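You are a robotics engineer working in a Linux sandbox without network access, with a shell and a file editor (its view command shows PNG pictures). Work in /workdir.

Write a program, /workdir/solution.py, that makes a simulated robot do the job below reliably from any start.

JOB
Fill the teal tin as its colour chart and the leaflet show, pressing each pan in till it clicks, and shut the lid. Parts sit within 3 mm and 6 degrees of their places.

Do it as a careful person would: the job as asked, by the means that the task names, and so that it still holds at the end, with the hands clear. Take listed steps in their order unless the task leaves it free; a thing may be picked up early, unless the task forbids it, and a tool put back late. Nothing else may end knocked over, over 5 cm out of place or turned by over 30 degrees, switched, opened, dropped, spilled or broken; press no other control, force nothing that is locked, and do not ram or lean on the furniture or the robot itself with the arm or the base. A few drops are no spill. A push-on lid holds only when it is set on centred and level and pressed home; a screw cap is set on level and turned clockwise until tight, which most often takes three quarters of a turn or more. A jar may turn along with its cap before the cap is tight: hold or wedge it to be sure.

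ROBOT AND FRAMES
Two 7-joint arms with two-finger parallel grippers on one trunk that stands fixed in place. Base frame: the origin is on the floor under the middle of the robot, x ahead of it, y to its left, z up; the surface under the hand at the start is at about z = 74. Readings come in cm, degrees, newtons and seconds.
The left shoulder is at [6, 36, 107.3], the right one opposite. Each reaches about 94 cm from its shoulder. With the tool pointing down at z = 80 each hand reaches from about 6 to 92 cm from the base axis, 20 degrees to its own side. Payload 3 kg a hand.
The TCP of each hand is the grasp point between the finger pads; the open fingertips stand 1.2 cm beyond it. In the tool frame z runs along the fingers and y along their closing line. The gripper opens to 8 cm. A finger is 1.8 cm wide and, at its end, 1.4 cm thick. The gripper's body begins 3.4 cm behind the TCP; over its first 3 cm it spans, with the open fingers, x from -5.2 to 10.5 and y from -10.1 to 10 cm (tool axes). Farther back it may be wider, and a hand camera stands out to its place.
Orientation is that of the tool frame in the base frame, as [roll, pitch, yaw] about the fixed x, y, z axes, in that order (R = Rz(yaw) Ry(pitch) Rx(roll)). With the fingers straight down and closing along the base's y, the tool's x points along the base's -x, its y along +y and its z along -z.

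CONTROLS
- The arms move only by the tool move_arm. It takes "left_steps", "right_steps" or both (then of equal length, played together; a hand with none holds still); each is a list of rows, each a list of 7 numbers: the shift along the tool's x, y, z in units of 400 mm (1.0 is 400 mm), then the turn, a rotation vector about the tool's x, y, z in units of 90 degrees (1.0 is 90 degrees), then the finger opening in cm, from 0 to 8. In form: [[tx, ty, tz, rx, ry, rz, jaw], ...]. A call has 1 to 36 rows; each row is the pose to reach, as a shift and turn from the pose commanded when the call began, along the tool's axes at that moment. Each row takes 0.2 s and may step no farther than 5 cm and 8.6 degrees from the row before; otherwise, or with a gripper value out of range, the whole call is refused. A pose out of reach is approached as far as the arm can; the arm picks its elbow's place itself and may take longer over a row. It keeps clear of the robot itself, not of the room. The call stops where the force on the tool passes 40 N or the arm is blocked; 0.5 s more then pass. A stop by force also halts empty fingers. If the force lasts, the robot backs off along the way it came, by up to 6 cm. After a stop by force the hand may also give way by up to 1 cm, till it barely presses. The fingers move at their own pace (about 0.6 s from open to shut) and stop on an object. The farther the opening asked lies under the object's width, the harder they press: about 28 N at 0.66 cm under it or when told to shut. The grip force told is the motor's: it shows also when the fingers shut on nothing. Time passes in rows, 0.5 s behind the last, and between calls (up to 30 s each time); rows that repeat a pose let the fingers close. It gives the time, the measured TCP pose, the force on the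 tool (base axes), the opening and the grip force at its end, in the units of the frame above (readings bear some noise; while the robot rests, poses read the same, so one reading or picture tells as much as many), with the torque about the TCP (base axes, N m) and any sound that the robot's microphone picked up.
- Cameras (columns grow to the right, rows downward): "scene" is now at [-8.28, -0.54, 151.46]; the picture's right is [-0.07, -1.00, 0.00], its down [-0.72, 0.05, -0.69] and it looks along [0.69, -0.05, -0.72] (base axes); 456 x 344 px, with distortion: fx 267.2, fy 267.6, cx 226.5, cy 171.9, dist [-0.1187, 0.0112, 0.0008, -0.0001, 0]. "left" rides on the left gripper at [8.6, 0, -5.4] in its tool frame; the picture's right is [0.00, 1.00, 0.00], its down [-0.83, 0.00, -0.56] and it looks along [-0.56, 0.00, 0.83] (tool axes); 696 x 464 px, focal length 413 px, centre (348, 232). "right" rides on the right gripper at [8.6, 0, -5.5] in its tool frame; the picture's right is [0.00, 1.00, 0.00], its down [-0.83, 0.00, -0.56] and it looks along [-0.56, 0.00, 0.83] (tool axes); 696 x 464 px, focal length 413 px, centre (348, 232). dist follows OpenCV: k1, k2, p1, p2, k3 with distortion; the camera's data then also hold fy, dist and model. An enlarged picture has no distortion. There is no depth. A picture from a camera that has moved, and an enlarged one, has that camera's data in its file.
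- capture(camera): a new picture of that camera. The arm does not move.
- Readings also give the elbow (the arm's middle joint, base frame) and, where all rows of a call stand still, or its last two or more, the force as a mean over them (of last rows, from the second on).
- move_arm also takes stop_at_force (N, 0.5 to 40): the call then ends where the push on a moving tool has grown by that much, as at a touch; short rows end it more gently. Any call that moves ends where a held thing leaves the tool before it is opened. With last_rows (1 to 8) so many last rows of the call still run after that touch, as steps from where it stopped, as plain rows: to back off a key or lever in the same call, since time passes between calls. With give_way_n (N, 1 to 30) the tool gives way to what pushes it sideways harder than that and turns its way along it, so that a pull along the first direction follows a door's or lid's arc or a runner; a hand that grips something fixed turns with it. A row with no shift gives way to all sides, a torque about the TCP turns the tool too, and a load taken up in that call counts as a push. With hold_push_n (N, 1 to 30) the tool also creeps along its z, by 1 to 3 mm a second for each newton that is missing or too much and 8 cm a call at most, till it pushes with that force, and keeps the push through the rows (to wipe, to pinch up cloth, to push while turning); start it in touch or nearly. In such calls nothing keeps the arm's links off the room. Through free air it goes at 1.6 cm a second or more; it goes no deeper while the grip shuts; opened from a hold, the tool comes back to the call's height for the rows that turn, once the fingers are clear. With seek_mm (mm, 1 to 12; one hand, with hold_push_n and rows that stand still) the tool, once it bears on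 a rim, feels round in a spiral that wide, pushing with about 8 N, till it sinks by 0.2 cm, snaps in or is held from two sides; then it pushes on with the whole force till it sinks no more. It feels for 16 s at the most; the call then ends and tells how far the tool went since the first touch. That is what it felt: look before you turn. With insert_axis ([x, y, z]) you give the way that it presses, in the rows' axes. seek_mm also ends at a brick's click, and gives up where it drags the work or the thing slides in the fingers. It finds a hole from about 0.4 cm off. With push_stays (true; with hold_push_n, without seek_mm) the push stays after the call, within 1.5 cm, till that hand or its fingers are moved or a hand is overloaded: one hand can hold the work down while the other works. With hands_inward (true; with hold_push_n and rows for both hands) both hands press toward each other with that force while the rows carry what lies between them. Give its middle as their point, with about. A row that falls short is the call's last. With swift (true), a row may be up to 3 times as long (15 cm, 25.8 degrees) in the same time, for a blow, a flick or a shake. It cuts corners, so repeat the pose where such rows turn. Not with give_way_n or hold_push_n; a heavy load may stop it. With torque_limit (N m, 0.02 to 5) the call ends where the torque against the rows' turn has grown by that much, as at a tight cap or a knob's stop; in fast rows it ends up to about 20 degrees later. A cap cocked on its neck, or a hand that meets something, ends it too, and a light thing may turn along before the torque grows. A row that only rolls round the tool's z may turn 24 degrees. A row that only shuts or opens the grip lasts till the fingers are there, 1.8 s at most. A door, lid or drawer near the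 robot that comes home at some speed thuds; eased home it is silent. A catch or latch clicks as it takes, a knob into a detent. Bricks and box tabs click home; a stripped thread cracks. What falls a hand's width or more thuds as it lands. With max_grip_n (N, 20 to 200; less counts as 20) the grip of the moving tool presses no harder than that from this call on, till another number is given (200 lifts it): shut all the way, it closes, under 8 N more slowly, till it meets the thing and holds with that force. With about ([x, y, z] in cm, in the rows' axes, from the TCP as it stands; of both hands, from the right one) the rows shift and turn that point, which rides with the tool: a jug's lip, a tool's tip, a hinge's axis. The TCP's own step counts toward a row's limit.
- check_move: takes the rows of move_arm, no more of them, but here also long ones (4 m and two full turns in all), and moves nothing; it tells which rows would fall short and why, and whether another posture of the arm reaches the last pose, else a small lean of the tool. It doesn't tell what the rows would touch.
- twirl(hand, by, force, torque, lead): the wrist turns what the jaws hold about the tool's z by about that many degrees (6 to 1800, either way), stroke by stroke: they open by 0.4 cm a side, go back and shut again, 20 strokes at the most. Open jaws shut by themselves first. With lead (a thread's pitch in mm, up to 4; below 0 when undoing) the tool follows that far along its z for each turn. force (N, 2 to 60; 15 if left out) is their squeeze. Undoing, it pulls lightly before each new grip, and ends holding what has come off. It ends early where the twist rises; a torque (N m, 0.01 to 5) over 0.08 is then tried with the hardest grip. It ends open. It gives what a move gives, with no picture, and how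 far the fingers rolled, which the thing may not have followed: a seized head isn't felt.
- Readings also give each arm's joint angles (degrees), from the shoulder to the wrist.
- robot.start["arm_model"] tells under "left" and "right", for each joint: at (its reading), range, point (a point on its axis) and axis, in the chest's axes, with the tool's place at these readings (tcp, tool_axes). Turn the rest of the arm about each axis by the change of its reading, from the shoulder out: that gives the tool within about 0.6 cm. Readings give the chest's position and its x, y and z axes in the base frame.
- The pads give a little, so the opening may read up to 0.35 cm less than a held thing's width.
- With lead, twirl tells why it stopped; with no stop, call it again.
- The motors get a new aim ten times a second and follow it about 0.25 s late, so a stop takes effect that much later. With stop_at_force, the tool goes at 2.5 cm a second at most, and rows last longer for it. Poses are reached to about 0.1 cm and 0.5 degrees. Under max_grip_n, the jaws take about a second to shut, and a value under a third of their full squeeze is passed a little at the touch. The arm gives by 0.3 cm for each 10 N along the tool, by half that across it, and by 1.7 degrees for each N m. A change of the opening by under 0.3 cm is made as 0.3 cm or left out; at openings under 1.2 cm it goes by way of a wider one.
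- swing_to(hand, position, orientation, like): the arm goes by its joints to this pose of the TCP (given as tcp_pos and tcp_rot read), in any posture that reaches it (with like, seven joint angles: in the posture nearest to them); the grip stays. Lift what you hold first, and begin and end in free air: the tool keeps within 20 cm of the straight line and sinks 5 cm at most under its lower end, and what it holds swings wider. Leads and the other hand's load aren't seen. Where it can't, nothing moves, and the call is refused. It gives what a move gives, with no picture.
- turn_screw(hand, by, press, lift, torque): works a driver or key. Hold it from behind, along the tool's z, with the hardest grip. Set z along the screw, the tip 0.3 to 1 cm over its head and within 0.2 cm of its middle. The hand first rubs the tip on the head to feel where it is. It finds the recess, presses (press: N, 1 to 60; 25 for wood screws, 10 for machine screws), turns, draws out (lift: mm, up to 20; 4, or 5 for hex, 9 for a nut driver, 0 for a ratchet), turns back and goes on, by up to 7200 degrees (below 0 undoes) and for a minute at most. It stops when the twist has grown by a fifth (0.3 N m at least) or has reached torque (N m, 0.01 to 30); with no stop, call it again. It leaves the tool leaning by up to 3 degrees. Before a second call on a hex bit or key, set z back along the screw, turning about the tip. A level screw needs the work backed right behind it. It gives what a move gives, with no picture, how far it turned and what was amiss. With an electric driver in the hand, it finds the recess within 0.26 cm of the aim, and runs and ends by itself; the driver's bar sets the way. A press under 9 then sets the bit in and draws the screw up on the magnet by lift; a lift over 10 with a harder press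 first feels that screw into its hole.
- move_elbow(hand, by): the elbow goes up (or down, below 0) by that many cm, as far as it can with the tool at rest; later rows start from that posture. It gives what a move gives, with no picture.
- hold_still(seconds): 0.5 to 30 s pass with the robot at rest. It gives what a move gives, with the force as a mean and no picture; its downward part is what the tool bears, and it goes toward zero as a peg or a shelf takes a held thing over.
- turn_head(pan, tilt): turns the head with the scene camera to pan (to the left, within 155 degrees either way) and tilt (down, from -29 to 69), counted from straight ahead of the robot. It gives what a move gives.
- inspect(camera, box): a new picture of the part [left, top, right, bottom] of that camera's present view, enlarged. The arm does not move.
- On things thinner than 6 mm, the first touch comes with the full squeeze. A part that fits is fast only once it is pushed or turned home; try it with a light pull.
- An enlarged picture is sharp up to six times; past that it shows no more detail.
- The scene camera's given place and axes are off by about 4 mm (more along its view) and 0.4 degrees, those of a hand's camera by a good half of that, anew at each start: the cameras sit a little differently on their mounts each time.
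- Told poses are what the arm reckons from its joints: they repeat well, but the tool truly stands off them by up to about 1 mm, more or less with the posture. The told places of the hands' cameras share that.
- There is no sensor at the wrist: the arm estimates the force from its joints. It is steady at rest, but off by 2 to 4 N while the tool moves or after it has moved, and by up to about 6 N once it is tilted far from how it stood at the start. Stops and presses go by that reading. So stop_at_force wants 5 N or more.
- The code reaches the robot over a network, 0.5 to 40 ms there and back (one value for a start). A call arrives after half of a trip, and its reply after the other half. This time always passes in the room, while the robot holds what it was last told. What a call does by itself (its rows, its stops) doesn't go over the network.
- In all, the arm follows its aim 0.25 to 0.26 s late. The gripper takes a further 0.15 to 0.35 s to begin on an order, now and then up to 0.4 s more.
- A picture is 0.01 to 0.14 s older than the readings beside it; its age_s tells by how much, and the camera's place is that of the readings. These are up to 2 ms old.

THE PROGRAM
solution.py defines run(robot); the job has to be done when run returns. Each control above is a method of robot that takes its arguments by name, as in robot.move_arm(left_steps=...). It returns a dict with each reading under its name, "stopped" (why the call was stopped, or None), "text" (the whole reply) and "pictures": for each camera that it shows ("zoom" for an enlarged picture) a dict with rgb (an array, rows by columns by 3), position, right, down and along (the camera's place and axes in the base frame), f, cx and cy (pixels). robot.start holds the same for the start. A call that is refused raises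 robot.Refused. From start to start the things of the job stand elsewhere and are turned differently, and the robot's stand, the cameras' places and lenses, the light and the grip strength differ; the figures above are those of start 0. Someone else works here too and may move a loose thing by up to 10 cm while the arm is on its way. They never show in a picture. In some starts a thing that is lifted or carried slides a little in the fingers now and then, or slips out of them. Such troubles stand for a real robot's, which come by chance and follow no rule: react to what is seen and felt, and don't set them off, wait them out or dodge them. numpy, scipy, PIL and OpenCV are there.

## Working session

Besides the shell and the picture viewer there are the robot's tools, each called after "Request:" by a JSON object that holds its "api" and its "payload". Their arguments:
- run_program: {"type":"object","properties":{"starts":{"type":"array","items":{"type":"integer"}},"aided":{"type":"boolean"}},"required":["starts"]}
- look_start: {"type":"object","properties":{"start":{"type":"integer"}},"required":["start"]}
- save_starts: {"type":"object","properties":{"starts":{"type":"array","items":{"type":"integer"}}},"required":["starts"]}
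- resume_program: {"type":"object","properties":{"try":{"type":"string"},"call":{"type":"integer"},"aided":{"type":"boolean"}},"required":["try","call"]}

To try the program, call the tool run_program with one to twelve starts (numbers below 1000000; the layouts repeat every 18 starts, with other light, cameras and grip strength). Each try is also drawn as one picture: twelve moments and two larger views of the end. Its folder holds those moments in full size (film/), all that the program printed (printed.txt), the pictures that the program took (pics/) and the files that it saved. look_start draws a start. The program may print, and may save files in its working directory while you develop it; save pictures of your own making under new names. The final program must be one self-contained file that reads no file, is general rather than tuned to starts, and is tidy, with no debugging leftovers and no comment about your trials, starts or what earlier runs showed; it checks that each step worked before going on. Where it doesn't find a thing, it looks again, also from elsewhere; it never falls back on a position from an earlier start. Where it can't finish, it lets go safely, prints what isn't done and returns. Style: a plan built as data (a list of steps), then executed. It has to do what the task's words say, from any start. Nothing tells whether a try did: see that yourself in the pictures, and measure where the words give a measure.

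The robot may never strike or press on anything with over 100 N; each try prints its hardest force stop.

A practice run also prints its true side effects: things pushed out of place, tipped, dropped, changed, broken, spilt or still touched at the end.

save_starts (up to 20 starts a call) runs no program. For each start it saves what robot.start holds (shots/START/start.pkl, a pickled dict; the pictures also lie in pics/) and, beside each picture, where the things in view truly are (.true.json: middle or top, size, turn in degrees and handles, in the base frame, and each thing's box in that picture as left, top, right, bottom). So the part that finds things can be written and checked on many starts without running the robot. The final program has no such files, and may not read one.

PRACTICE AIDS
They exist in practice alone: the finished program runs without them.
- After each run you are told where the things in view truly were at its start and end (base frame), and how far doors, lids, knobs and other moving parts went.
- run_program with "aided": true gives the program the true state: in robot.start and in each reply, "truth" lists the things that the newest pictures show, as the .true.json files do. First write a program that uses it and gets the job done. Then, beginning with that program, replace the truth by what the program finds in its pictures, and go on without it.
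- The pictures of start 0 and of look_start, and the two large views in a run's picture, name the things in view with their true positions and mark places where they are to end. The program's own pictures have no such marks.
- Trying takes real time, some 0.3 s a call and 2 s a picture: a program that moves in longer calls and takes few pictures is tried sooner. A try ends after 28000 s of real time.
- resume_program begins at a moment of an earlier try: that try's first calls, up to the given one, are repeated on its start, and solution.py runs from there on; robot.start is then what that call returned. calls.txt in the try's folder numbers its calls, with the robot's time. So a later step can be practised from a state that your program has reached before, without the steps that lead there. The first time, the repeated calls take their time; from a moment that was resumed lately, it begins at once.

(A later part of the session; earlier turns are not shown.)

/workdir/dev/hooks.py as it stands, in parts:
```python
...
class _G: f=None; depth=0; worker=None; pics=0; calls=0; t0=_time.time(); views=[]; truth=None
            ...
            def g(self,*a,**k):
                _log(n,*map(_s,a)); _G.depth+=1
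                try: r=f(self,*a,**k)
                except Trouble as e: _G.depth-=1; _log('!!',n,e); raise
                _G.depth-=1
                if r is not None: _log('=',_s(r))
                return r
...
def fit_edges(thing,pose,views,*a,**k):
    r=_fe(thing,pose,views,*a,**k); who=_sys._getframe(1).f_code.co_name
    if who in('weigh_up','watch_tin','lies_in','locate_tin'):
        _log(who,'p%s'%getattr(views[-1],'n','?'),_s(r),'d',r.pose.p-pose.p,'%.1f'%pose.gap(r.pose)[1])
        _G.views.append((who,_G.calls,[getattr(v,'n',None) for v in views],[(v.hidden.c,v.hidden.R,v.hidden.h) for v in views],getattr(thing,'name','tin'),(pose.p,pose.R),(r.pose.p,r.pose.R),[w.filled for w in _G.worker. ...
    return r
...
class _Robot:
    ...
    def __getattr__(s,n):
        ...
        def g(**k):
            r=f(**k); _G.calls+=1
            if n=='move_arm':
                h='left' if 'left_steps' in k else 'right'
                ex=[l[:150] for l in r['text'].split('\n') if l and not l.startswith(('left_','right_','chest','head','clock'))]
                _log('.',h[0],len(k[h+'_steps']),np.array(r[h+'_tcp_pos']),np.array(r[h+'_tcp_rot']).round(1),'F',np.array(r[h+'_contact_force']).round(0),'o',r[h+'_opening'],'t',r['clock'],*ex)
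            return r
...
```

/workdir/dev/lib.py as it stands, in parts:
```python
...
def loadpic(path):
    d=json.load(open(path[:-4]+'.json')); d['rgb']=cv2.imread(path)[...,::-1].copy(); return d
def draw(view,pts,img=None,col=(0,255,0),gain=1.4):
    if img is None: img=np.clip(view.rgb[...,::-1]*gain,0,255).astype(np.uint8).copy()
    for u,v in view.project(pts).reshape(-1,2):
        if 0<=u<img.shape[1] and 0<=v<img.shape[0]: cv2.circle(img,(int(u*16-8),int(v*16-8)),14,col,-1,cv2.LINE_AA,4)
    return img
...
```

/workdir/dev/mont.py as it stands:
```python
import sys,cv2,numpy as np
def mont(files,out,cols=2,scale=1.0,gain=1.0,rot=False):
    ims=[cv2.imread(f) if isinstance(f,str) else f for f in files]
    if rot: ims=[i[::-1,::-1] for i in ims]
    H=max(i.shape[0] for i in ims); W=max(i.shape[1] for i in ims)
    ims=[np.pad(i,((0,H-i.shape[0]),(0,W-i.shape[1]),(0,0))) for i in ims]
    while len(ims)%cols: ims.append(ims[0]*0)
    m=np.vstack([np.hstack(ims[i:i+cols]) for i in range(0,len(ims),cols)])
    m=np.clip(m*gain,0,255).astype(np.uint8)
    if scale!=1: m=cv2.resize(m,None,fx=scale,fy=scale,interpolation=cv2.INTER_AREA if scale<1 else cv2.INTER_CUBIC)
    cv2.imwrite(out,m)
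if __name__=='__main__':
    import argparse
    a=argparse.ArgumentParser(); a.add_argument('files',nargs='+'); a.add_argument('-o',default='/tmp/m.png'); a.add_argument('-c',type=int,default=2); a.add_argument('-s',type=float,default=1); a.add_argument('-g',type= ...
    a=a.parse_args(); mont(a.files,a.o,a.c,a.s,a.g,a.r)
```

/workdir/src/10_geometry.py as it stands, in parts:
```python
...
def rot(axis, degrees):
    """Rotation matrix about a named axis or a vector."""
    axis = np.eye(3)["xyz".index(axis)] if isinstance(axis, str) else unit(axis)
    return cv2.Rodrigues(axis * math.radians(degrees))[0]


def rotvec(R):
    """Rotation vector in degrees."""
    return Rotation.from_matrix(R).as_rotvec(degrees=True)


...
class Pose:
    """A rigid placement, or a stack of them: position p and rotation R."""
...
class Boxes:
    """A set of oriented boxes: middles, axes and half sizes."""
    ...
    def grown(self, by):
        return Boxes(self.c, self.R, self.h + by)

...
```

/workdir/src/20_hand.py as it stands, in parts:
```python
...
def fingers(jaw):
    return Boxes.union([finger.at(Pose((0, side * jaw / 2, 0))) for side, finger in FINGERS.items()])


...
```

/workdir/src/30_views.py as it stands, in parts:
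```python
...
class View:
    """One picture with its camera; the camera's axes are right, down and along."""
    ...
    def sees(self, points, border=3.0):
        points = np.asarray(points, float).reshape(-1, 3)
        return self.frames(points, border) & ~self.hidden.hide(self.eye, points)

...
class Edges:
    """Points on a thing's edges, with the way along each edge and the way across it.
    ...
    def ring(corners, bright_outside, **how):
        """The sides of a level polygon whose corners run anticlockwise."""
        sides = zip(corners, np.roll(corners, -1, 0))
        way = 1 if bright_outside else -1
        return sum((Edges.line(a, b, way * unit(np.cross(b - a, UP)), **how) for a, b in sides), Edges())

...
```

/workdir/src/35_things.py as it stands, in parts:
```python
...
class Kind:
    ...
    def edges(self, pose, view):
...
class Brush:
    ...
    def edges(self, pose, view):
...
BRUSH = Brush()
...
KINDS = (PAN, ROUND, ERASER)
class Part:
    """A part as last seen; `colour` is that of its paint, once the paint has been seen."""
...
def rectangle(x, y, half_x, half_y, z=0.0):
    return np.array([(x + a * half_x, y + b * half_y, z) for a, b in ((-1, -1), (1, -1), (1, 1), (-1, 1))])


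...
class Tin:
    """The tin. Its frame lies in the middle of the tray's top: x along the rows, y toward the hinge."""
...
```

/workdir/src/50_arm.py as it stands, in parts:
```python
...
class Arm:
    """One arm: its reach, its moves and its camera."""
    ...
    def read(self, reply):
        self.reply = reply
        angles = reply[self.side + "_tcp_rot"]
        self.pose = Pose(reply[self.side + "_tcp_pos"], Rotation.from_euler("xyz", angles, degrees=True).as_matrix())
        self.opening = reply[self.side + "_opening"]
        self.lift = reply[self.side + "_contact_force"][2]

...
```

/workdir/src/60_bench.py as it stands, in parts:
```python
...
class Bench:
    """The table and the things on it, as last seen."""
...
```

View /workdir/runs/012_start0/film.png

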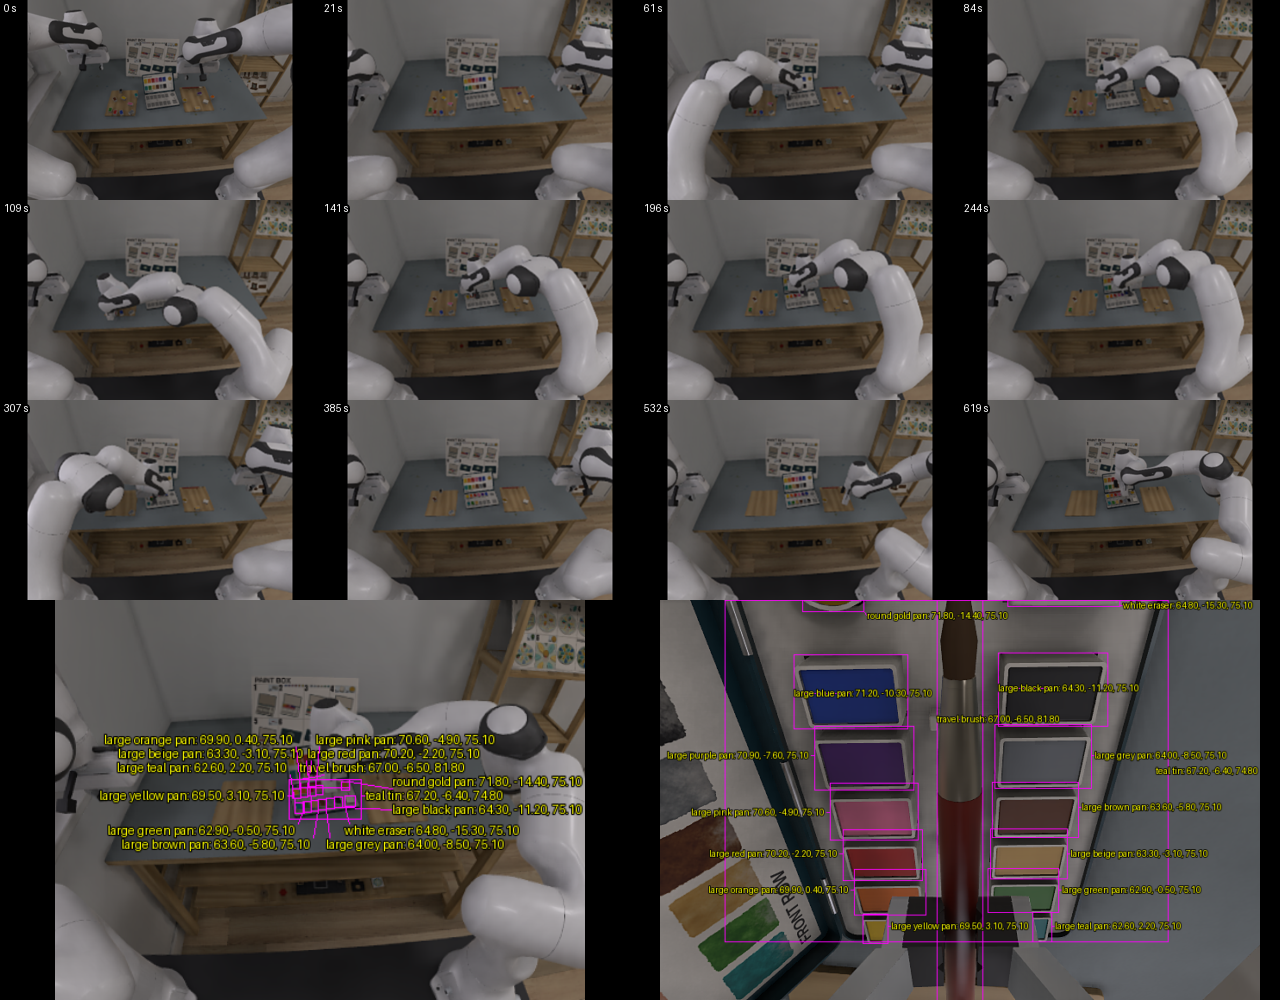

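```bash
cd /workdir; sed -i "s/not l.startswith(('left_','right_','chest','head','clock'))\]/not l.startswith(('left_','right_','chest','head','clock','left joints allow','right joints allow'))]/" dev/hooks.py; f=runs/012_start0/log.txt; sed -i -E 's/ (left|right) joints allow a turn[^]]*\]//' $f; sed -n '71,116p' $f | cut -c1-165; grep -n "watch_tin" $f | awk '{print $1,$5,$6,$7,$8,$9,$10,$11,$12,$13,$14,$15,$16,$17,$18}' | sed -n '1~2p' | cut -c1-120
```

```text
  25 c45   #### STEP set in the back row, pan 1
  25 c45   fill back row, pan 1
  25 c45    take pan([68.45 20.09 75.29] y-36.5 t0.0)[1.03 0.87 0.14] G(left ([0.   0.   1.67] y90.0 t0.0) 3.5)
  26 c46     . l 20 [68.49 20.07 92.  ] [179.8  -0.2  53.4] F [-2. -1.  2.] o 3.47 t 30.5
  26 c47     . l 4 [68.49 20.08 80.49] [179.9  -0.2  53.3] F [-2.  0. -1.] o 3.47 t 31.8
  26 c47     check left pan([68.45 20.09 75.29] y-36.5 t0.0)[1.03 0.87 0.14]
  27 c48      check p48 Fit(([68.52 20.06 75.34] y-36.2 t0.0) s0.98 n181) d [ 0.07 -0.03  0.05] 0.2
  27 c48     = True
  27 c49     . l 2 [68.52 20.06 78.64] [180.    0.5  53.8] F [-1. -0. -0.] o 3.47 t 32.8
  28 c50     . l 6 [68.47 20.04 76.98] [179.8  -0.2  53.8] F [-1. -1.  1.] o 3.47 t 34.5
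  28 c51     . l 3 [68.47 20.04 76.97] [179.8  -0.2  53.8] F [-1. -1.  1.] o 2.07 t 36.0
  29 c52     . l 4 [68.52 20.02 80.46] [179.8  -0.2  53.8] F [ 0. -1.  1.] o 2.07 t 37.3
  29 c53     weigh_up p53 Fit(([68.53 20.04 78.88] y-35.7 t0.4) s0.96 n116) d [-0.02 -0.01  0.05] 0.7
  29 c53    set_in back row, pan 1
  31 c54     . l 20 [68.45  3.2  80.36] [ 179.7    0.3 -173.6] F [-2.  1. -0.] o 2.07 t 41.9
  31 c55     . l 1 [68.45  3.2  80.37] [ 179.7    0.3 -173.7] F [-2.  1. -0.] o 2.07 t 42.5
  32 c56     watch_tin p56 Fit(([66.02 -6.29 74.67] y-83.4 t0.0) s0.94 n569) d [-0.08  0.08 -0.11] 0.4
  32 c57     weigh_up p57 Fit(([68.42  3.2  78.8 ] y96.8 t0.2) s0.98 n115) d [-0.02  0.    0.01] 0.1
  33 c58     . l 2 [68.5   3.28 78.64] [-179.8    0.2 -173.7] F [-0.  1.  2.] o 2.07 t 43.5
  33 c59     . l 3 [68.48  3.25 77.63] [ 179.7    0.3 -173.7] F [-1.  1. -0.] o 2.07 t 44.7
  33 c60     weigh_up p60 Fit(([68.45  3.25 76.06] y96.7 t0.2) s0.89 n115) d [-0. -0.  0.] 0.2
  34 c60     watch_tin p60 Fit(([65.93 -6.23 74.83] y-83.4 t0.0) s0.90 n125) d [-0.09  0.07  0.16] 0.0
  34 c61     . l 2 [68.4   3.24 77.74] [ 179.7    0.3 -173.7] F [-0.  1. -0.] o 2.07 t 45.6
  34 c62     . l 2 [68.38  3.37 77.82] [-179.8    0.7 -173.7] F [-1.  1. -2.] o 2.07 t 46.5
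  35 c63     . l 2 [68.35  3.34 77.84] [ 179.7    0.3 -173.7] F [-1.  1. -2.] o 2.07 t 47.4
  35 c64     weigh_up p64 Fit(([68.33  3.34 76.27] y96.7 t0.4) s0.94 n115) d [ 0.01 -0.   -0.  ] 0.2
  35 c64     watch_tin p64 Fit(([65.97 -6.23 74.85] y-83.4 t0.0) s0.90 n129) d [ 0.04 -0.    0.01] 0.0
  35 c65     . l 2 [68.43  3.32 77.83] [-179.9    0.2 -173.7] F [-1.  2. -1.] o 2.07 t 48.4
  36 c66     weigh_up p66 Fit(([68.4   3.3  76.26] y96.6 t0.2) s0.93 n115) d [-0.01  0.    0.  ] 0.1
  36 c66     watch_tin p66 Fit(([65.96 -6.23 74.83] y-83.4 t0.0) s0.90 n127) d [-0.01 -0.01 -0.02] 0.0
  36 c67     . l 3 [68.43  3.32 77.83] [-179.9    0.2 -173.7] F [-1.  2. -1.] o 2.07 t 49.6
  37 c68     . l 7 [68.42  3.32 76.93] [-179.9    0.2 -173.7] F [-0.  0.  0.] o 2.07 t 51.5
  37 c69     . l 3 [68.42  3.32 76.93] [-179.9    0.2 -174.2] F [ 0.  0. -0.] o 2.69 t 53.0
  38 c70     . l 4 [68.38  3.33 80.42] [-179.9    0.2 -174.2] F [-0. -1.  0.] o 2.69 t 54.3
  38 c70     lies_in left back row, pan 1
  38 c71      lies_in p71 Fit(([68.35  3.29 75.21] y-83.9 t0.5) s0.98 n162) d [-0.04 -0.02 -0.02] 0.7
  38 c71     = True
  38 c71   #### STEP press in the back row, pan 1
  39 c72   . l 4 [68.41  3.3  78.61] [-179.9    0.2 -173.3] F [-1.  1. -1.] o 0.0 t 55.6
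  39 c73   . l 3 [68.41  3.29 78.62] [-179.9    0.2 -173.3] F [-1.  1. -0.] o 0.0 t 56.7
  39 c73   push_down left [68.38  3.31 76.08] 1.5294117647058822 26
  39 c74    . l 3 [68.36  3.29 77.61] [-179.9    0.2 -173.3] F [ 1.  0. -1.] o 0.0 t 57.8
  40 c75    . l 15 [68.47  3.23 77.09] [-179.8    0.3 -173.4] F [-5.  3. 22.] o 0.0 t 61.3 heard: snap
  41 c76    . l 9 [68.41  3.31 80.78] [-179.9    0.2 -173.3] F [-0.  1. -0.] o 0.0 t 63.6
  41 c76   = [True 75.89]
  41 c76   #### STEP set in the back row, pan 2
87: p56 Fit(([66.02 -6.29 74.67] y-83.4 t0.0) s0.94 n569) d [-0.08 0.08 -0.11] 0.4 
97: p64 Fit(([65.97 -6.23 74.85] y-83.4 t0.0) s0.90 n129) d [ 0.04 -0. 0.01] 0.0
132: p87 Fit(([66.13 -6.36 74.79] y-82.9 t0.0) s0.99 n644) d [ 0.17 -0.12 -0.04] 0.5
143: p96 Fit(([66.16 -6.35 74.76] y-82.9 t0.0) s0.99 n126) d [0.01 0. 0.01] 0.0 
200: p134 Fit(([66.21 -6.28 74.78] y-83.0 t0.0) s0.99 n112) d [0.01 0.02 0.01] 0.0 
237: p159 Fit(([66.2 -6.29 74.79] y-83.0 t0.0) s0.99 n116) d [-0.01 0.01 0. ] 0.0
272: p182 Fit(([66.33 -6.19 74.76] y-82.9 t0.0) s0.99 n88) d [ 0.02 0. -0. ]
282: p190 Fit(([66.34 -6.22 74.78] y-82.9 t0.0) s1.00 n88) d [-0.01 -0.01 -0. ] 0.0
290: p196 Fit(([66.33 -6.19 74.77] y-82.9 t0.0) s0.99 n83) d [ 0.01 0.01 -0.01] 0.0
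327: p221 Fit(([66.4 -6.16 74.78] y-82.8 t0.0) s0.98 n72) d [ 0. 0. -0.01] 0.0
337: p229 Fit(([66.39 -6.16 74.78] y-82.8 t0.0) s1.00 n68) d [0. 0. 0.03] 0.0 
347: p237 Fit(([66.41 -6.17 74.76] y-82.8 t0.0) s0.99 n69) d [0.01 0.01 0.02] 0.0 
384: p262 Fit(([66.32 -6.07 74.89] y-83.0 t0.0) s0.85 n145) d [-0.14 -0. 0.05] 0.4 
423: p289 Fit(([66.5 -6.04 74.71] y-83.3 t0.0) s0.99 n116) d [ 0.04 -0. 0.01] 0.0
432: p296 Fit(([66.49 -6.03 74.72] y-83.3 t0.0) s1.00 n125) d [-0.01 0.03 0. ] 0.0
470: p322 Fit(([66.57 -6.08 74.81] y-82.9 t0.0) s0.91 n526) d [ 0.07 -0.05 0.1 ]
479: p329 Fit(([66.58 -6.1 74.78] y-82.9 t0.0) s0.99 n106) d [0.02 0.02 0.02] 0.0 
489: p337 Fit(([66.6 -6.06 74.79] y-82.9 t0.0) s0.99 n108) d [ 0.01 0.01 -0.01] 0.0
526: p362 Fit(([66.64 -6.06 74.66] y-83.4 t0.0) s0.97 n496) d [ 0.03 0.03 -0.14] 0.5
604: p417 Fit(([66.86 -6.18 74.68] y-83.2 t0.0) s0.97 n427) d [ 0.17 -0.12 -0.02] 0.3
615: p426 Fit(([66.91 -6.18 74.69] y-83.3 t0.0) s1.00 n74) d [ 0.01 0.02 -0.02] 0.0
651: p450 Fit(([67.03 -6.28 74.7 ] y-83.4 t0.0) s1.00 n56) d [ 0.08 -0.03 0.01]
708: p488 Fit(([67.03 -6.4 74.78] y-82.4 t0.0) s1.00 n150) d [ 0. -0.11 0.08] 0.9
720: p498 Fit(([66.99 -6.45 74.78] y-81.9 t0.0) s0.96 n74) d [-0.01 0.01 0.01] 0.1 
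730: p506 Fit(([66.97 -6.48 74.77] y-81.9 t0.0) s0.95 n83) d [-0.01 -0.04 -0.01] 0.0 
757: p524 Fit(([67.09 -6.52 74.73] y-82.4 t0.0) s1.00 n155) d [ 0.11 -0.07 -0.03] 0.5
767: p532 Fit(([66.89 -6.55 75.02] y-82.4 t0.0) s0.99 n48) d [-0.01 0.02 0. ] 0.0
```

```bash
cd /workdir; f=runs/012_start0/log.txt; n=$(grep -n "STEP set in the front row, pan 5" $f | cut -d: -f1); sed -n "$n,+62p" $f | cut -c1-190 | grep -v "= True"; echo ......; n=$(grep -n "STEP set in the brush" $f | cut -d: -f1); sed -n "$n,+32p" $f | cut -c1-190
```

```text
 194 c378  #### STEP set in the front row, pan 5
 194 c378  fill front row, pan 5
 194 c378   take pan([55.2  13.95 75.34] y44.1 t0.0)[0.57 0.61 0.66] G(left ([0.   0.   1.67] y90.0 t0.0) 3.5)
 195 c379    . l 11 [55.19 13.98 80.57] [179.9   0.1 134.2] F [-1. -2.  0.] o 3.5 t 420.4
 195 c379    check left pan([55.2  13.95 75.34] y44.1 t0.0)[0.57 0.61 0.66]
 196 c380     check p380 Fit(([55.31 13.88 75.34] y44.2 t0.0) s0.99 n181) d [ 0.11 -0.07 -0.  ] 0.0
 196 c381    . l 2 [55.25 13.86 78.59] [-179.8   -0.2  134.2] F [ 0.  0. -0.] o 3.5 t 421.4
 196 c382    . l 5 [55.39 13.86 77.03] [179.9   0.1 134.2] F [ 0. -1. -1.] o 3.5 t 422.9
 196 c383    . l 3 [55.39 13.86 77.02] [179.9   0.1 134.2] F [ 0. -0. -0.] o 2.07 t 424.4
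 197 c384    . l 4 [55.38 13.85 80.53] [179.9   0.1 134.2] F [ 1. -2. -1.] o 2.07 t 425.7
 197 c385    weigh_up p385 Fit(([55.3  13.93 78.9 ] y44.1 t0.3) s0.95 n114) d [-0.04  0.03  0.05] 0.4
 197 c385   set_in front row, pan 5
 198 c386    . l 11 [62.47 -5.25 80.55] [179.7   0.4 179.8] F [-0. -0. -1.] o 0.0 t 427.7 stopped in row 8 (left hand): the held thing left the tool; the commanded pose is now the measured o
 198 c386   !! set_in the left hand was stopped in row 8 (left hand): the held thing left the tool
 198 c386  !! fill the left hand was stopped in row 8 (left hand): the held thing left the tool
 198 c386  recover
 199 c387   . l 5 [62.47 -5.25 83.52] [179.7   0.4 179.8] F [ 0. -1.  0.] o 0.0 t 429.2
 199 c387  fill front row, pan 5
 199 c387   scan [62.47 -5.25 74.9 ] 0
 199 c388    . l 13 [58.67 -2.51 99.41] [179.9 -14.2 143.8] F [ 0.  0. -0.] o 7.99 t 432.3
 200 c390    check left pan([57.47 -1.16 75.27] y-82.1 t20.0)[0.59 0.62 0.67]
 201 c391     check p391 Fit(([57.45 -1.15 75.28] y-81.7 t20.6) s0.95 n202) d [-0.02  0.02  0.01] 1.3
 203 c394   take pan([57.45 -1.15 75.28] y-81.7 t20.6)[0.59 0.62 0.67] G(left ([0.   0.   1.67] y90.0 t0.0) 3.5)
 204 c395    . l 20 [56.12 -1.54 99.4 ] [176.5 -16.1  26.4] F [ 2. -1. -1.] o 3.47 t 438.3
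 205 c396    . l 10 [55.59 -1.48 80.11] [-179.7  -20.5    8.2] F [ 0. -4. -0.] o 3.47 t 440.8
 205 c396    check left pan([57.45 -1.15 75.28] y-81.7 t20.6)[0.59 0.62 0.67]
 206 c397     check p397 Fit(([57.62 -1.19 75.54] y-83.4 t0.0) s0.15 n170) d [ 0.16 -0.05  0.26] 20.6
 206 c397    = False
 206 c397   !! take the pan is not where it was
 206 c397  !! fill the pan is not where it was
 206 c397  recover
 206 c398   . l 5 [55.7  -1.45 83.13] [-179.7  -20.5    8.3] F [ 1. -3. -0.] o 3.47 t 442.4
 206 c398  fill front row, pan 5
 206 c398   scan [57.45 -1.15 74.9 ] 0
 207 c399    . l 20 [54.41  0.46 99.43] [179.1  -6.3  91. ] F [ 1. -2.  1.] o 7.99 t 446.9
 208 c400    . l 10 [53.63  1.63 99.38] [179.7 -14.1 144.1] F [-0. -1.  1.] o 7.99 t 449.4
 209 c402    check left pan([51.58  5.45 74.87] y-70.3 t0.0)[0.55 0.58 0.63]
 209 c403     check p403 Fit(([51.57  5.46 74.86] y-70.4 t0.0) s0.98 n179) d [-0.01  0.01 -0.01] 0.1
 212 c406   take pan([51.57  5.46 74.86] y-70.4 t0.0)[0.56 0.59 0.65] G(left ([0.   0.   1.67] y90.0 t0.0) 3.5)
 213 c407    . l 20 [51.54  5.45 99.4 ] [179.7   0.4  19.7] F [ 2.  0. -1.] o 3.5 t 455.2
 213 c408    . l 6 [51.47  5.33 80.05] [179.8   0.4  19.8] F [ 1. -1.  1.] o 3.5 t 456.9
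 213 c408    check left pan([51.57  5.46 74.86] y-70.4 t0.0)[0.56 0.59 0.65]
 214 c409     check p409 Fit(([51.64  5.29 74.79] y-70.4 t0.0) s0.98 n181) d [ 0.08 -0.16 -0.07] 0.0
 214 c410    . l 2 [51.64  5.28 78.05] [180.   -0.3  19.8] F [ 0. -0. -0.] o 3.5 t 457.8
 214 c411    . l 5 [51.72  5.3  76.49] [-179.8    0.1   19.3] F [ 0.  0. -0.] o 3.5 t 459.3
 215 c412    . l 3 [51.72  5.3  76.51] [-179.8    0.2   19.3] F [ 0.  0. -0.] o 2.07 t 460.8
 215 c413    . l 4 [51.64  5.31 79.92] [-179.8    0.1   19.3] F [ 2. -1. -1.] o 2.07 t 462.1
 216 c414    weigh_up p414 Fit(([51.52  5.26 78.16] y-71.1 t0.7) s0.96 n113) d [-0.05 -0.03 -0.03] 1.0
 216 c414   set_in front row, pan 5
 217 c415    . l 20 [60.78 -5.12 80.55] [-179.2    0.6  150.3] F [-0. -0.  0.] o 2.07 t 466.8
 218 c416    . l 6 [63.29 -8.06 80.52] [-178.9    0.2 -173.4] F [ 1. -0. -1.] o 2.07 t 468.5
 219 c417    watch_tin p417 Fit(([66.86 -6.18 74.68] y-83.2 t0.0) s0.97 n427) d [ 0.17 -0.12 -0.02] 0.3
 219 c418    weigh_up p418 Fit(([63.38 -8.08 78.79] y96.5 t0.3) s0.92 n113) d [-0.04 -0.01  0.03] 0.4
 219 c419    . l 2 [63.46 -8.09 78.88] [-178.9    0.2 -172.9] F [ 1. -1. -0.] o 2.07 t 469.5
 220 c420    . l 4 [63.54 -8.18 77.79] [-179.2    0.5 -172.8] F [ 1. -1.  1.] o 2.07 t 470.8
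 220 c421    . l 2 [63.44 -8.19 77.82] [-179.2    0.5 -172.8] F [ 1. -2.  2.] o 2.07 t 471.7
 221 c422    . l 2 [63.44 -8.18 77.81] [-179.2    0.5 -172.8] F [ 1. -1.  2.] o 2.07 t 472.6
 221 c423    weigh_up p423 Fit(([63.49 -8.2  76.12] y96.7 t0.1) s0.95 n112) d [-0.04 -0.    0.03] 0.4
 221 c423    watch_tin p423 Fit(([66.9  -6.2  74.71] y-83.3 t0.0) s1.00 n74) d [ 0.04 -0.01  0.03] 0.1
......
 284 c542  #### STEP set in the brush
 284 c542  fill brush
 284 c542   take brush([ 75.55 -30.46  76.11] y0.5 t90.0) G(right ([0.  0.9 0. ] y90.0 t90.0) 2.3)
 285 c543    . r 15 [ 75.55 -30.45  80.46] [-179.8    0.1  -89.8] F [ 2. -0. -0.] o 2.31 t 608.3
 285 c543    check right brush([ 75.55 -30.46  76.11] y0.5 t90.0)
 285 c544     check p544 Fit(([ 75.57 -30.44  76.25] y0.5 t90.0) s0.84 n180) d [0.01 0.02 0.13] 0.0
 285 c544    = True
 286 c545    . r 2 [ 75.58 -30.47  78.78] [-179.8    0.1  -89.3] F [ 1. -2.  1.] o 2.31 t 609.3
 286 c546    . r 6 [ 75.54 -30.38  77.17] [179.8  -0.2 -89.3] F [ 1. -2.  1.] o 2.31 t 611.0
 287 c547    . r 3 [ 75.54 -30.38  77.17] [179.8  -0.2 -89.3] F [ 1. -1.  1.] o 0.88 t 612.5
 287 c548    . r 4 [ 75.52 -30.42  80.64] [179.8  -0.2 -89.3] F [ 0. -1. -0.] o 0.88 t 613.8
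 288 c549    weigh_up p549 Fit(([ 75.52 -30.52  79.65] y0.9 t88.8) s0.98 n88) d [ 0.   -0.04 -0.07] 1.2
 288 c549   set_in brush
 289 c550    . r 13 [67.06 -6.4  79.72] [179.9   1.  -83. ] F [ 1. -2. -1.] o 0.88 t 617.0
 289 c551    watch_tin p551 Fit(([67.04 -6.49 74.83] y-82.2 t0.0) s0.54 n606) d [ 0.15  0.06 -0.18] 0.2
 289 c551    locate_tin
 290 c551    !! locate_tin the right hand finds no free way
 290 c551   !! set_in the right hand finds no free way
 290 c551  !! fill the right hand finds no free way
 290 c551  recover
 290 c552   . r 5 [66.98 -6.42 82.74] [179.9   1.  -83. ] F [ 3. -2. -1.] o 0.88 t 618.7
 290 c552  fill brush
 290 c552   Traceback (most recent call last):
  File "solution.py", line 2056, in run
    try: _run(_Robot(robot))
         ~~~~^^^^^^^^^^^^^^^
  File "solution.py", line 1971, in run
    if not carry_out(step, worker):
           ~~~~~~~~~^^^^^^^^^^^^^^
  File "solution.py", line 2053, in carry_out
    _log('#### STEP',step.what); _states[step.what]=_state(worker); return _co(step,worker)
                                                                           ~~~^^^^^^^^^^^^^
  File "solution.py", line 1959, in carry_out
```

```bash
cd /workdir; cat >> dev/lib.py <<'E'
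KIND={k.name:k for k in (*KINDS,BRUSH)}
class Run:
    def __init__(s,pat):
        s.d=sorted(glob.glob('/workdir/runs/'+pat))[-1]; s.g=pickle.load(open(s.d+'/dbg.pkl','rb')); s.fits=s.g['views']
    def view(s,n,hidden=None):
        v=View(loadpic(s.d+'/pics/%03d_zoom.png'%n)); p,R,tp,tR,o,side=s.g['cams'][n]; v.camera=Pose(p,R); v.tool=Pose(tp,tR); v.opening=o; v.side=side; v.n=n
        v.hidden=Boxes(*hidden) if hidden else fingers(o).grown(0.08).at(v.tool); return v
    def case(s,f):
        who,c,ns,hs,name,p0,p1,filled=f
        thing=KIND.get(name) or Tin()
        if name=='tin':
            for w,x in zip(thing.wells,filled): w.filled=x
        return thing,[s.view(n,h) for n,h in zip(ns,hs)],Pose(*p0),Pose(*p1)
    def at(s,n,who=None): return [s.case(f) for f in s.fits if f[2][-1]==n and who in (None,f[0])]
    def show(s,n,who=None,gain=1.3):
        img=None
        for (t,vs,p0,p1) in s.at(n,who):
            v=vs[-1]; P=t.edges(p1,v).at(p1).points; img=draw(v,P[v.sees(P)],img,(0,255,0) if not isinstance(t,Tin) else (0,0,255),gain)
        return img if img is not None else draw(s.view(n),np.zeros((0,3)),gain=gain)
    def bench(s,key,L=None):
        o=s.g['states'][key]; L=int(s.d.split('start')[1])%18
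        class R_: pass
        r=R_(); r.start=pickle.load(open(f'/workdir/shots/{L}/start.pkl','rb')); arms=[Arm(r,x) for x in ('left','right')]
        for a,(p,op,jaw) in zip(arms,o['arms']): a.pose,a.opening,a.jaw=Pose(*p),op,jaw
        b=Bench(arms,o['table']); b.boards=[Pose(*x) for x in o['boards']]; b.edge=Pose(*o['edge']); b.leaflet=o['leaflet'] and Pose(*o['leaflet']); b.tin.pose=Pose(*o['tin']); b.tin.angle=o['angle']; b.rests=Boxes(*o['rests'])
        b.parts=[Part(KIND[k],Pose(*p),c) for k,p,c in o['parts']]
        for w,(c,f) in zip(b.tin.wells,o['wells']): w.colour,w.filled=c,f
        return b
E
cat > dev/show.py <<'E'
exec(open('/workdir/dev/lib.py').read())
r=Run(sys.argv[1]); ns=[int(x) for x in sys.argv[2:]]
mont([r.show(n) for n in ns],'/tmp/m.png',2 if len(ns)<5 else 3,1.0 if len(ns)<5 else 0.72)
E
python dev/show.py '012*' 551 549 532 426
```

```text
Traceback (most recent call last):
  File "/workdir/dev/show.py", line 3, in <module>
    mont([r.show(n) for n in ns],'/tmp/m.png',2 if len(ns)<5 else 3,1.0 if len(ns)<5 else 0.72)
          ~~~~~~^^^
  File "<string>", line 66, in show
  File "<string>", line 63, in at
  File "<string>", line 62, in case
  File "<string>", line 55, in view
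  File "<string>", line 7, in loadpic
FileNotFoundError: [Errno 2] No such file or directory: '/workdir/runs/012_start0/pics/551_zoom.json'
```

View /tmp/m.png

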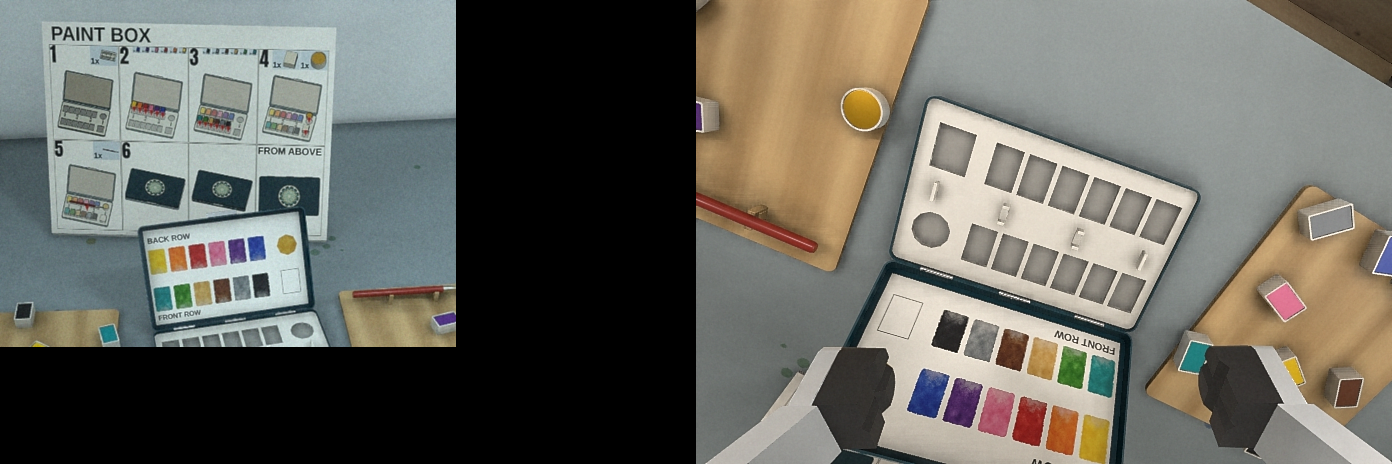

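```bash
cd /workdir; ls runs/012_start0/pics | wc -l; ls runs/012_start0/pics | sed -n '1,24p' | tr '\n' ' '; ls runs/012_start0/pics | tail -8; du -sh runs/012_start0; df -h /workdir | tail -1; tail -5 runs/012_start0/calls.txt
```

```text
348
000_left.json 000_left.png 000_right.json 000_right.png 000_scene.json 000_scene.png 002_zoom.json 002_zoom.png 003_zoom.json 003_zoom.png 005_zoom.json 005_zoom.png 006_zoom.json 006_zoom.png 010_scene.json 010_scene.png 011_zoom.json 011_zoom.png 012_zoom.json 012_zoom.png 013_zoom.json 013_zoom.png 015_zoom.json 015_zoom.png 584_zoom.json
584_zoom.png
591_zoom.json
591_zoom.png
596_zoom.json
596_zoom.png
598_zoom.json
598_zoom.png
78M	runs/012_start0
/dev/vda        252G  2.6G   79G   4% /
548 613.8 s move_arm
549 613.8 s inspect
550 617.0 s move_arm
551 617.0 s inspect
552 618.7 s move_arm
```

```bash
cd /workdir; python - <<'E'
s=open('dev/lib.py').read()
s=s.replace("s.fits=s.g['views']\n","s.fits=s.g['views']\n        s.files=dict(zip([int(l.split()[0]) for l in open(s.d+'/calls.txt') if 'inspect' in l],sorted(glob.glob(s.d+'/pics/*_zoom.png'),key=lambda f:int(f.split('/')[-1].split('_')[0]))))\n")
s=s.replace("loadpic(s.d+'/pics/%03d_zoom.png'%n)","loadpic(s.files[n])")
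open('dev/lib.py','w').write(s)
E
python dev/show.py '012*' 551 549 532 426
```

```text
(no output)
```

View /tmp/m.png

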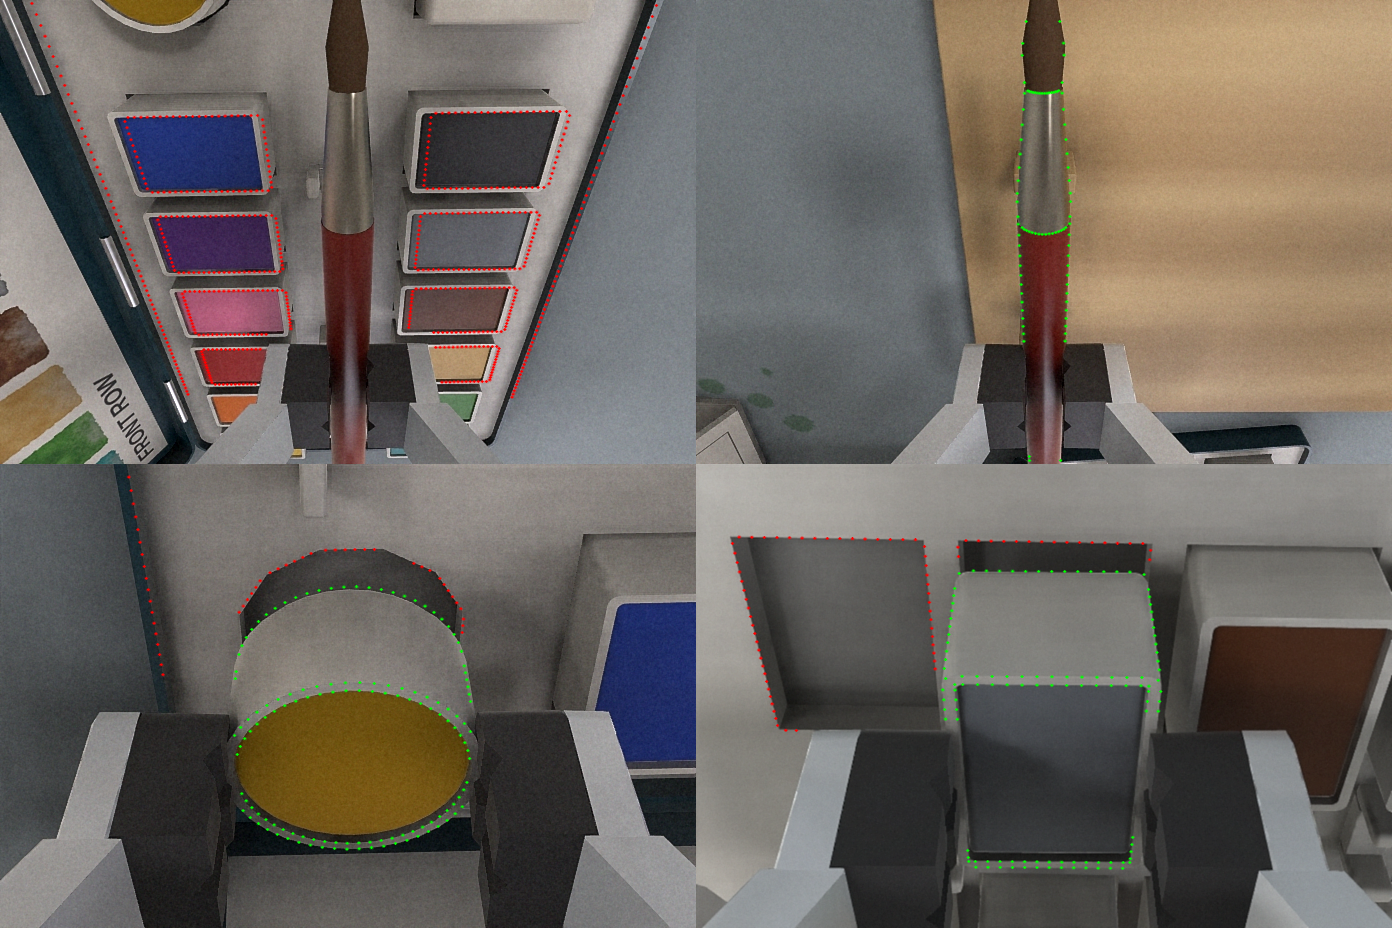

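```bash
cd /workdir; cat > /tmp/a.py <<'E'
exec(open('/workdir/dev/lib.py').read())
r=Run('012*')
seq=[f for f in r.fits if f[0]=='watch_tin']
for f in seq:
    tin,vs,p0,p1=r.case(f); w=[w for w in tin.wells if not w.filled][0]
    whole=vs[0].f[0]<500
    if whole:
        a=fit_edges(tin,p1,vs,(0.15,0.05),(0.5,0.5,0.3,1,1,2)); A=a.pose(w.seat.p*(1,1,0))
        print('\n',f[1],vs[0].side,w.name,'tiltfree',A,'tilt',rotvec(a.pose.R@rot('z',-a.pose.yaw))[:2],'%.2f'%a.score,'level',p1(w.seat.p*(1,1,0))-A,end=' | ')
    else: print(p1(w.seat.p*(1,1,0))-A,end=' ')
E
python /tmp/a.py
```

```text
 56 left back row, pan 1 tiltfree [68.416  3.261 74.727] tilt [0.208 0.373] 0.98 level [ 0.022 -0.014 -0.052] | [-0.062  0.054  0.106] [-0.021  0.052  0.12 ] [-0.032  0.046  0.1  ] 
 87 right back row, pan 2 tiltfree [68.807  0.529 74.756] tilt [-0.319  0.051] 1.00 level [-0.006 -0.001  0.029] | [ 0.01   0.005 -0.001] [0.017 0.005 0.004] 
 129 right back row, pan 3 tiltfree [69.207 -2.092 74.751] tilt [-0.285  0.023] 0.99 level [-0.005 -0.002  0.021] | [0.009 0.012 0.029] 
 153 right back row, pan 4 tiltfree [69.55  -4.78  74.767] tilt [-0.271  0.061] 0.99 level [-0.003 -0.003  0.017] | [-0.008  0.005  0.018] 
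 178 right back row, pan 5 tiltfree [69.985 -7.343 74.754] tilt [-0.253  0.077] 0.99 level [-0.003 -0.003  0.015] | [ 0.021 -0.003  0.01 ] [ 0.032 -0.016  0.022] [ 0.026 -0.027  0.022] [ 0.004 -0.011  0.03 ] [ 0.016 -0.002  0.018] 
 215 right back row, pan 6 tiltfree [70.415 -9.989 74.783] tilt [-0.246  0.043] 0.99 level [-0.002 -0.002  0.008] | [ 0.001 -0.002 -0.007] [-0.017  0.003 -0.029] [-0.014  0.004 -0.003] [-0.004 -0.017 -0.046] [ 0.009 -0.011 -0.027] 
 256 right front row, pan 1 tiltfree [61.812  2.6   74.839] tilt [ 0.002 -0.087] 0.96 level [-0.005  0.001  0.004] | [-0.084  0.031  0.051] 
 283 left front row, pan 2 tiltfree [62.224  0.011 74.723] tilt [0.182 0.213] 0.99 level [ 0.009  0.008 -0.017] | [ 0.05   0.003 -0.008] [ 0.047 -0.02  -0.003] [ 0.041  0.006 -0.   ] [ 0.041  0.012 -0.013] 
 322 right front row, pan 3 tiltfree [62.658 -2.752 74.75 ] tilt [-0.249 -0.003] 0.96 level [-0.031  0.01   0.058] | [-0.046 -0.033  0.009] [-0.022 -0.007  0.033] [-0.013  0.025  0.054] [-0.004  0.031  0.043] [0.016 0.003 0.05 ] 
 362 left front row, pan 4 tiltfree [62.999 -5.356 74.73 ] tilt [0.132 0.269] 0.99 level [ 0.04  -0.015 -0.064] | [ 0.088 -0.008 -0.029] 
 417 left front row, pan 5 tiltfree [63.534 -8.174 74.741] tilt [0.138 0.247] 0.99 level [ 0.04  -0.014 -0.059] | [ 0.079 -0.02  -0.03 ] [ 0.088 -0.004 -0.046] 
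 446 left front row, pan 6 tiltfree [ 63.936 -10.931  74.776] tilt [0.253 0.306] 0.95 level [ 0.059 -0.017 -0.087] | [ 0.115 -0.027 -0.081] [ 0.12  -0.04  -0.081] 
 488 right eraser tiltfree [ 64.718 -15.289  74.731] tilt [-0.253 -0.237] 1.00 level [-0.03   0.001  0.046] | [ 0.01  -0.072  0.037] [-0.004 -0.064  0.044] [-0.014 -0.055  0.042] [-0.019 -0.096  0.037] [ 0.003 -0.076  0.033] 
 524 right round pan tiltfree [ 71.688 -14.483  74.744] tilt [-0.17  -0.257] 1.00 level [ 0.003  0.001 -0.012] | [-0.194 -0.054  0.271] [-0.207 -0.032  0.274] 
 551 right brush tiltfree [67.04  -6.494 74.839] tilt [-0.084 -0.114] 0.55 level [ 0.003  0.007 -0.005] | 
```

```bash
cd /workdir; cat > /tmp/a.py <<'E'
exec(open('/workdir/dev/lib.py').read())
r=Run('012*')
tin,vs,p0,p1=r.at(524)[0]
base=fit_edges(tin,p1,vs,(0.15,0.05),(0.5,0.5,0.3,1,1,2)).pose
for ap in (1.545,1.56,1.575,1.59,1.605):
    radius=ap/math.cos(math.radians(15)); x,y=8.5,3.5
    m=Edges.ring(np.array([(x, y, 0) + radius * rot("z", a)[:, 0] for a in range(15, 360, 30)]), True,step=0.08)
    out=[]
    for n in (524,532):
        t,vs,_,_=r.at(n,'watch_tin')[0]
        f=fit_edges(m,base,vs,(0.15,0.08,0.05),(0.5,0.5,0.5,.01,.01,.01)); out.append((f.pose((x,y,0))-base((x,y,0)),round(f.score,2)))
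    print(ap,out)
tin,vs,p0,p1=r.at(488)[0]
base=fit_edges(tin,p1,vs,(0.15,0.05),(0.5,0.5,0.3,1,1,2)).pose
for play in (0.04,0.05,0.06,0.08):
    x,y=8.5,-3.5; m=Edges.ring(rectangle(x,y,1.4+play,1.7+play),True,step=0.08); out=[]
    for n in (488,498):
        t,vs,_,_=r.at(n,'watch_tin')[0]
        f=fit_edges(m,base,vs,(0.15,0.08,0.05),(0.5,0.5,0.5,.01,.01,.01)); out.append((f.pose((x,y,0))-base((x,y,0)),round(f.score,2)))
    print(play,out)
E
python /tmp/a.py; f=runs/012_start0/log.txt; n=$(grep -n "STEP set in the round pan" $f | cut -d: -f1); sed -n "$n,+42p" $f | cut -c1-150 | tail -32
```

```text
1.545 [(array([-0.021, -0.005,  0.034]), 1.0), (array([-0.037,  0.009,  0.051]), 1.0)]
1.56 [(array([ 0.06 ,  0.006, -0.075]), 1.0), (array([ 0.046,  0.021, -0.036]), 1.0)]
1.575 [(array([ 0.142,  0.017, -0.184]), 1.0), (array([ 0.129,  0.034, -0.122]), 1.0)]
1.59 [(array([ 0.222,  0.029, -0.292]), 1.0), (array([ 0.212,  0.046, -0.209]), 1.0)]
1.605 [(array([ 0.304,  0.04 , -0.401]), 1.0), (array([ 0.295,  0.059, -0.295]), 1.0)]
0.04 [(array([-0.037, -0.005,  0.07 ]), 1.0), (array([-0.117, -0.002,  0.17 ]), 1.0)]
0.05 [(array([ 0.02 ,  0.001, -0.005]), 1.0), (array([-0.061,  0.007,  0.111]), 1.0)]
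0.06 [(array([ 0.077,  0.006, -0.08 ]), 1.0), (array([-0.005,  0.017,  0.053]), 1.0)]
0.08 [(array([ 0.192,  0.017, -0.232]), 1.0), (array([ 0.108,  0.035, -0.063]), 1.0)]
 272 c522    weigh_up p522 Fit(([ 63.57 -21.91  78.84] y-84.8 t0.7) s0.89 n131) d [ 0.06  0.05 -0.02] 0.9
 272 c522   set_in round pan
 273 c523    . r 11 [ 71.64 -14.39  80.48] [ 179.3   -0.1 -172. ] F [ 2. -3. -1.] o 2.86 t 584.9
 274 c524    watch_tin p524 Fit(([67.09 -6.52 74.73] y-82.4 t0.0) s1.00 n155) d [ 0.11 -0.07 -0.03] 0.5
 274 c525    weigh_up p525 Fit(([ 71.65 -14.41  78.84] y-141.9 t0.3) s0.83 n131) d [-0.01 -0.    0.01] 0.1
 275 c526    . r 2 [ 71.64 -14.5   78.75] [ 178.8    0.  -172.5] F [ 3. -3. -0.] o 2.86 t 585.9
 275 c527    . r 3 [ 71.69 -14.43  77.76] [ 179.4   -0.1 -172. ] F [ 1. -2. -0.] o 2.86 t 587.0
 276 c528    . r 2 [ 71.69 -14.43  77.76] [ 179.3   -0.1 -172.5] F [ 2. -2. -0.] o 2.86 t 587.9
 276 c529    . r 2 [ 71.69 -14.57  77.76] [ 178.7   -0.5 -172.5] F [ 1. -3. -2.] o 2.86 t 588.8
 277 c530    weigh_up p530 Fit(([ 71.77 -14.56  76.06] y-142.4 t0.2) s0.84 n132) d [ 0.08  0.01 -0.06] 0.6
 277 c530    watch_tin p530 Fit(([66.9  -6.57 75.01] y-82.4 t0.0) s0.98 n48) d [-0.19 -0.05  0.28] 0.1
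 277 c531    . r 2 [ 71.41 -14.54  78.14] [ 178.7   -0.5 -172.5] F [ 0. -2.  1.] o 2.86 t 589.8
 277 c532    weigh_up p532 Fit(([ 71.51 -14.52  76.42] y-142.4 t0.4) s0.88 n132) d [ 0.02  0.01 -0.02] 0.2
 278 c532    watch_tin p532 Fit(([66.89 -6.55 75.02] y-82.4 t0.0) s0.99 n48) d [-0.01  0.02  0.  ] 0.0
 278 c533    . r 3 [ 71.41 -14.54  78.13] [ 178.8   -0.5 -172.5] F [ 0. -2.  1.] o 2.86 t 591.0
 279 c534    . r 7 [ 71.41 -14.54  77.31] [ 178.8   -0.5 -172.5] F [ 1. -2. -1.] o 2.86 t 592.9
 279 c535    . r 3 [ 71.41 -14.53  77.31] [ 179.3   -0.5 -172.5] F [ 2. -2. -3.] o 3.43 t 594.4
 279 c536    . r 4 [ 71.36 -14.5   80.81] [ 179.2   -0.6 -172.5] F [ 2. -1. -1.] o 3.43 t 595.7
 279 c536    lies_in right round pan
 280 c537     lies_in p537 Fit(([ 71.63 -14.45  75.27] y-82.4 t0.3) s1.00 n136) d [ 0.15  0.07 -0.14] 0.3
 280 c537    = True
 280 c537  #### STEP press in the round pan
 280 c538  . r 4 [ 71.57 -14.55  78.86] [ 179.9   -0.1 -172. ] F [ 2. -2. -1.] o 0.0 t 597.0
 281 c539  . r 3 [ 71.56 -14.55  78.85] [ 179.8   -0.1 -172. ] F [ 2. -2. -1.] o 0.0 t 598.1
 281 c539  push_down right [ 71.48 -14.51  76.27] 1.5294117647058822 26
 281 c540   . r 3 [ 71.43 -14.52  77.73] [ 179.8   -0.1 -172. ] F [ 3. -3. -0.] o 0.0 t 599.2
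 283 c541   . r 15 [ 71.57 -14.55  77.15] [ 179.9   -0.1 -172. ] F [ 2. -1.  3.] o 0.0 t 602.5 heard: snap stopped in row 14 (right hand): the force o
 284 c542   . r 9 [ 71.59 -14.56  82.14] [ 179.9   -0.1 -172. ] F [ 0. -2.  0.] o 0.0 t 604.8
 284 c542  = [True 75.95]
 284 c542  #### STEP set in the brush
 284 c542  fill brush
 284 c542   take brush([ 75.55 -30.46  76.11] y0.5 t90.0) G(right ([0.  0.9 0. ] y90.0 t90.0) 2.3)
```

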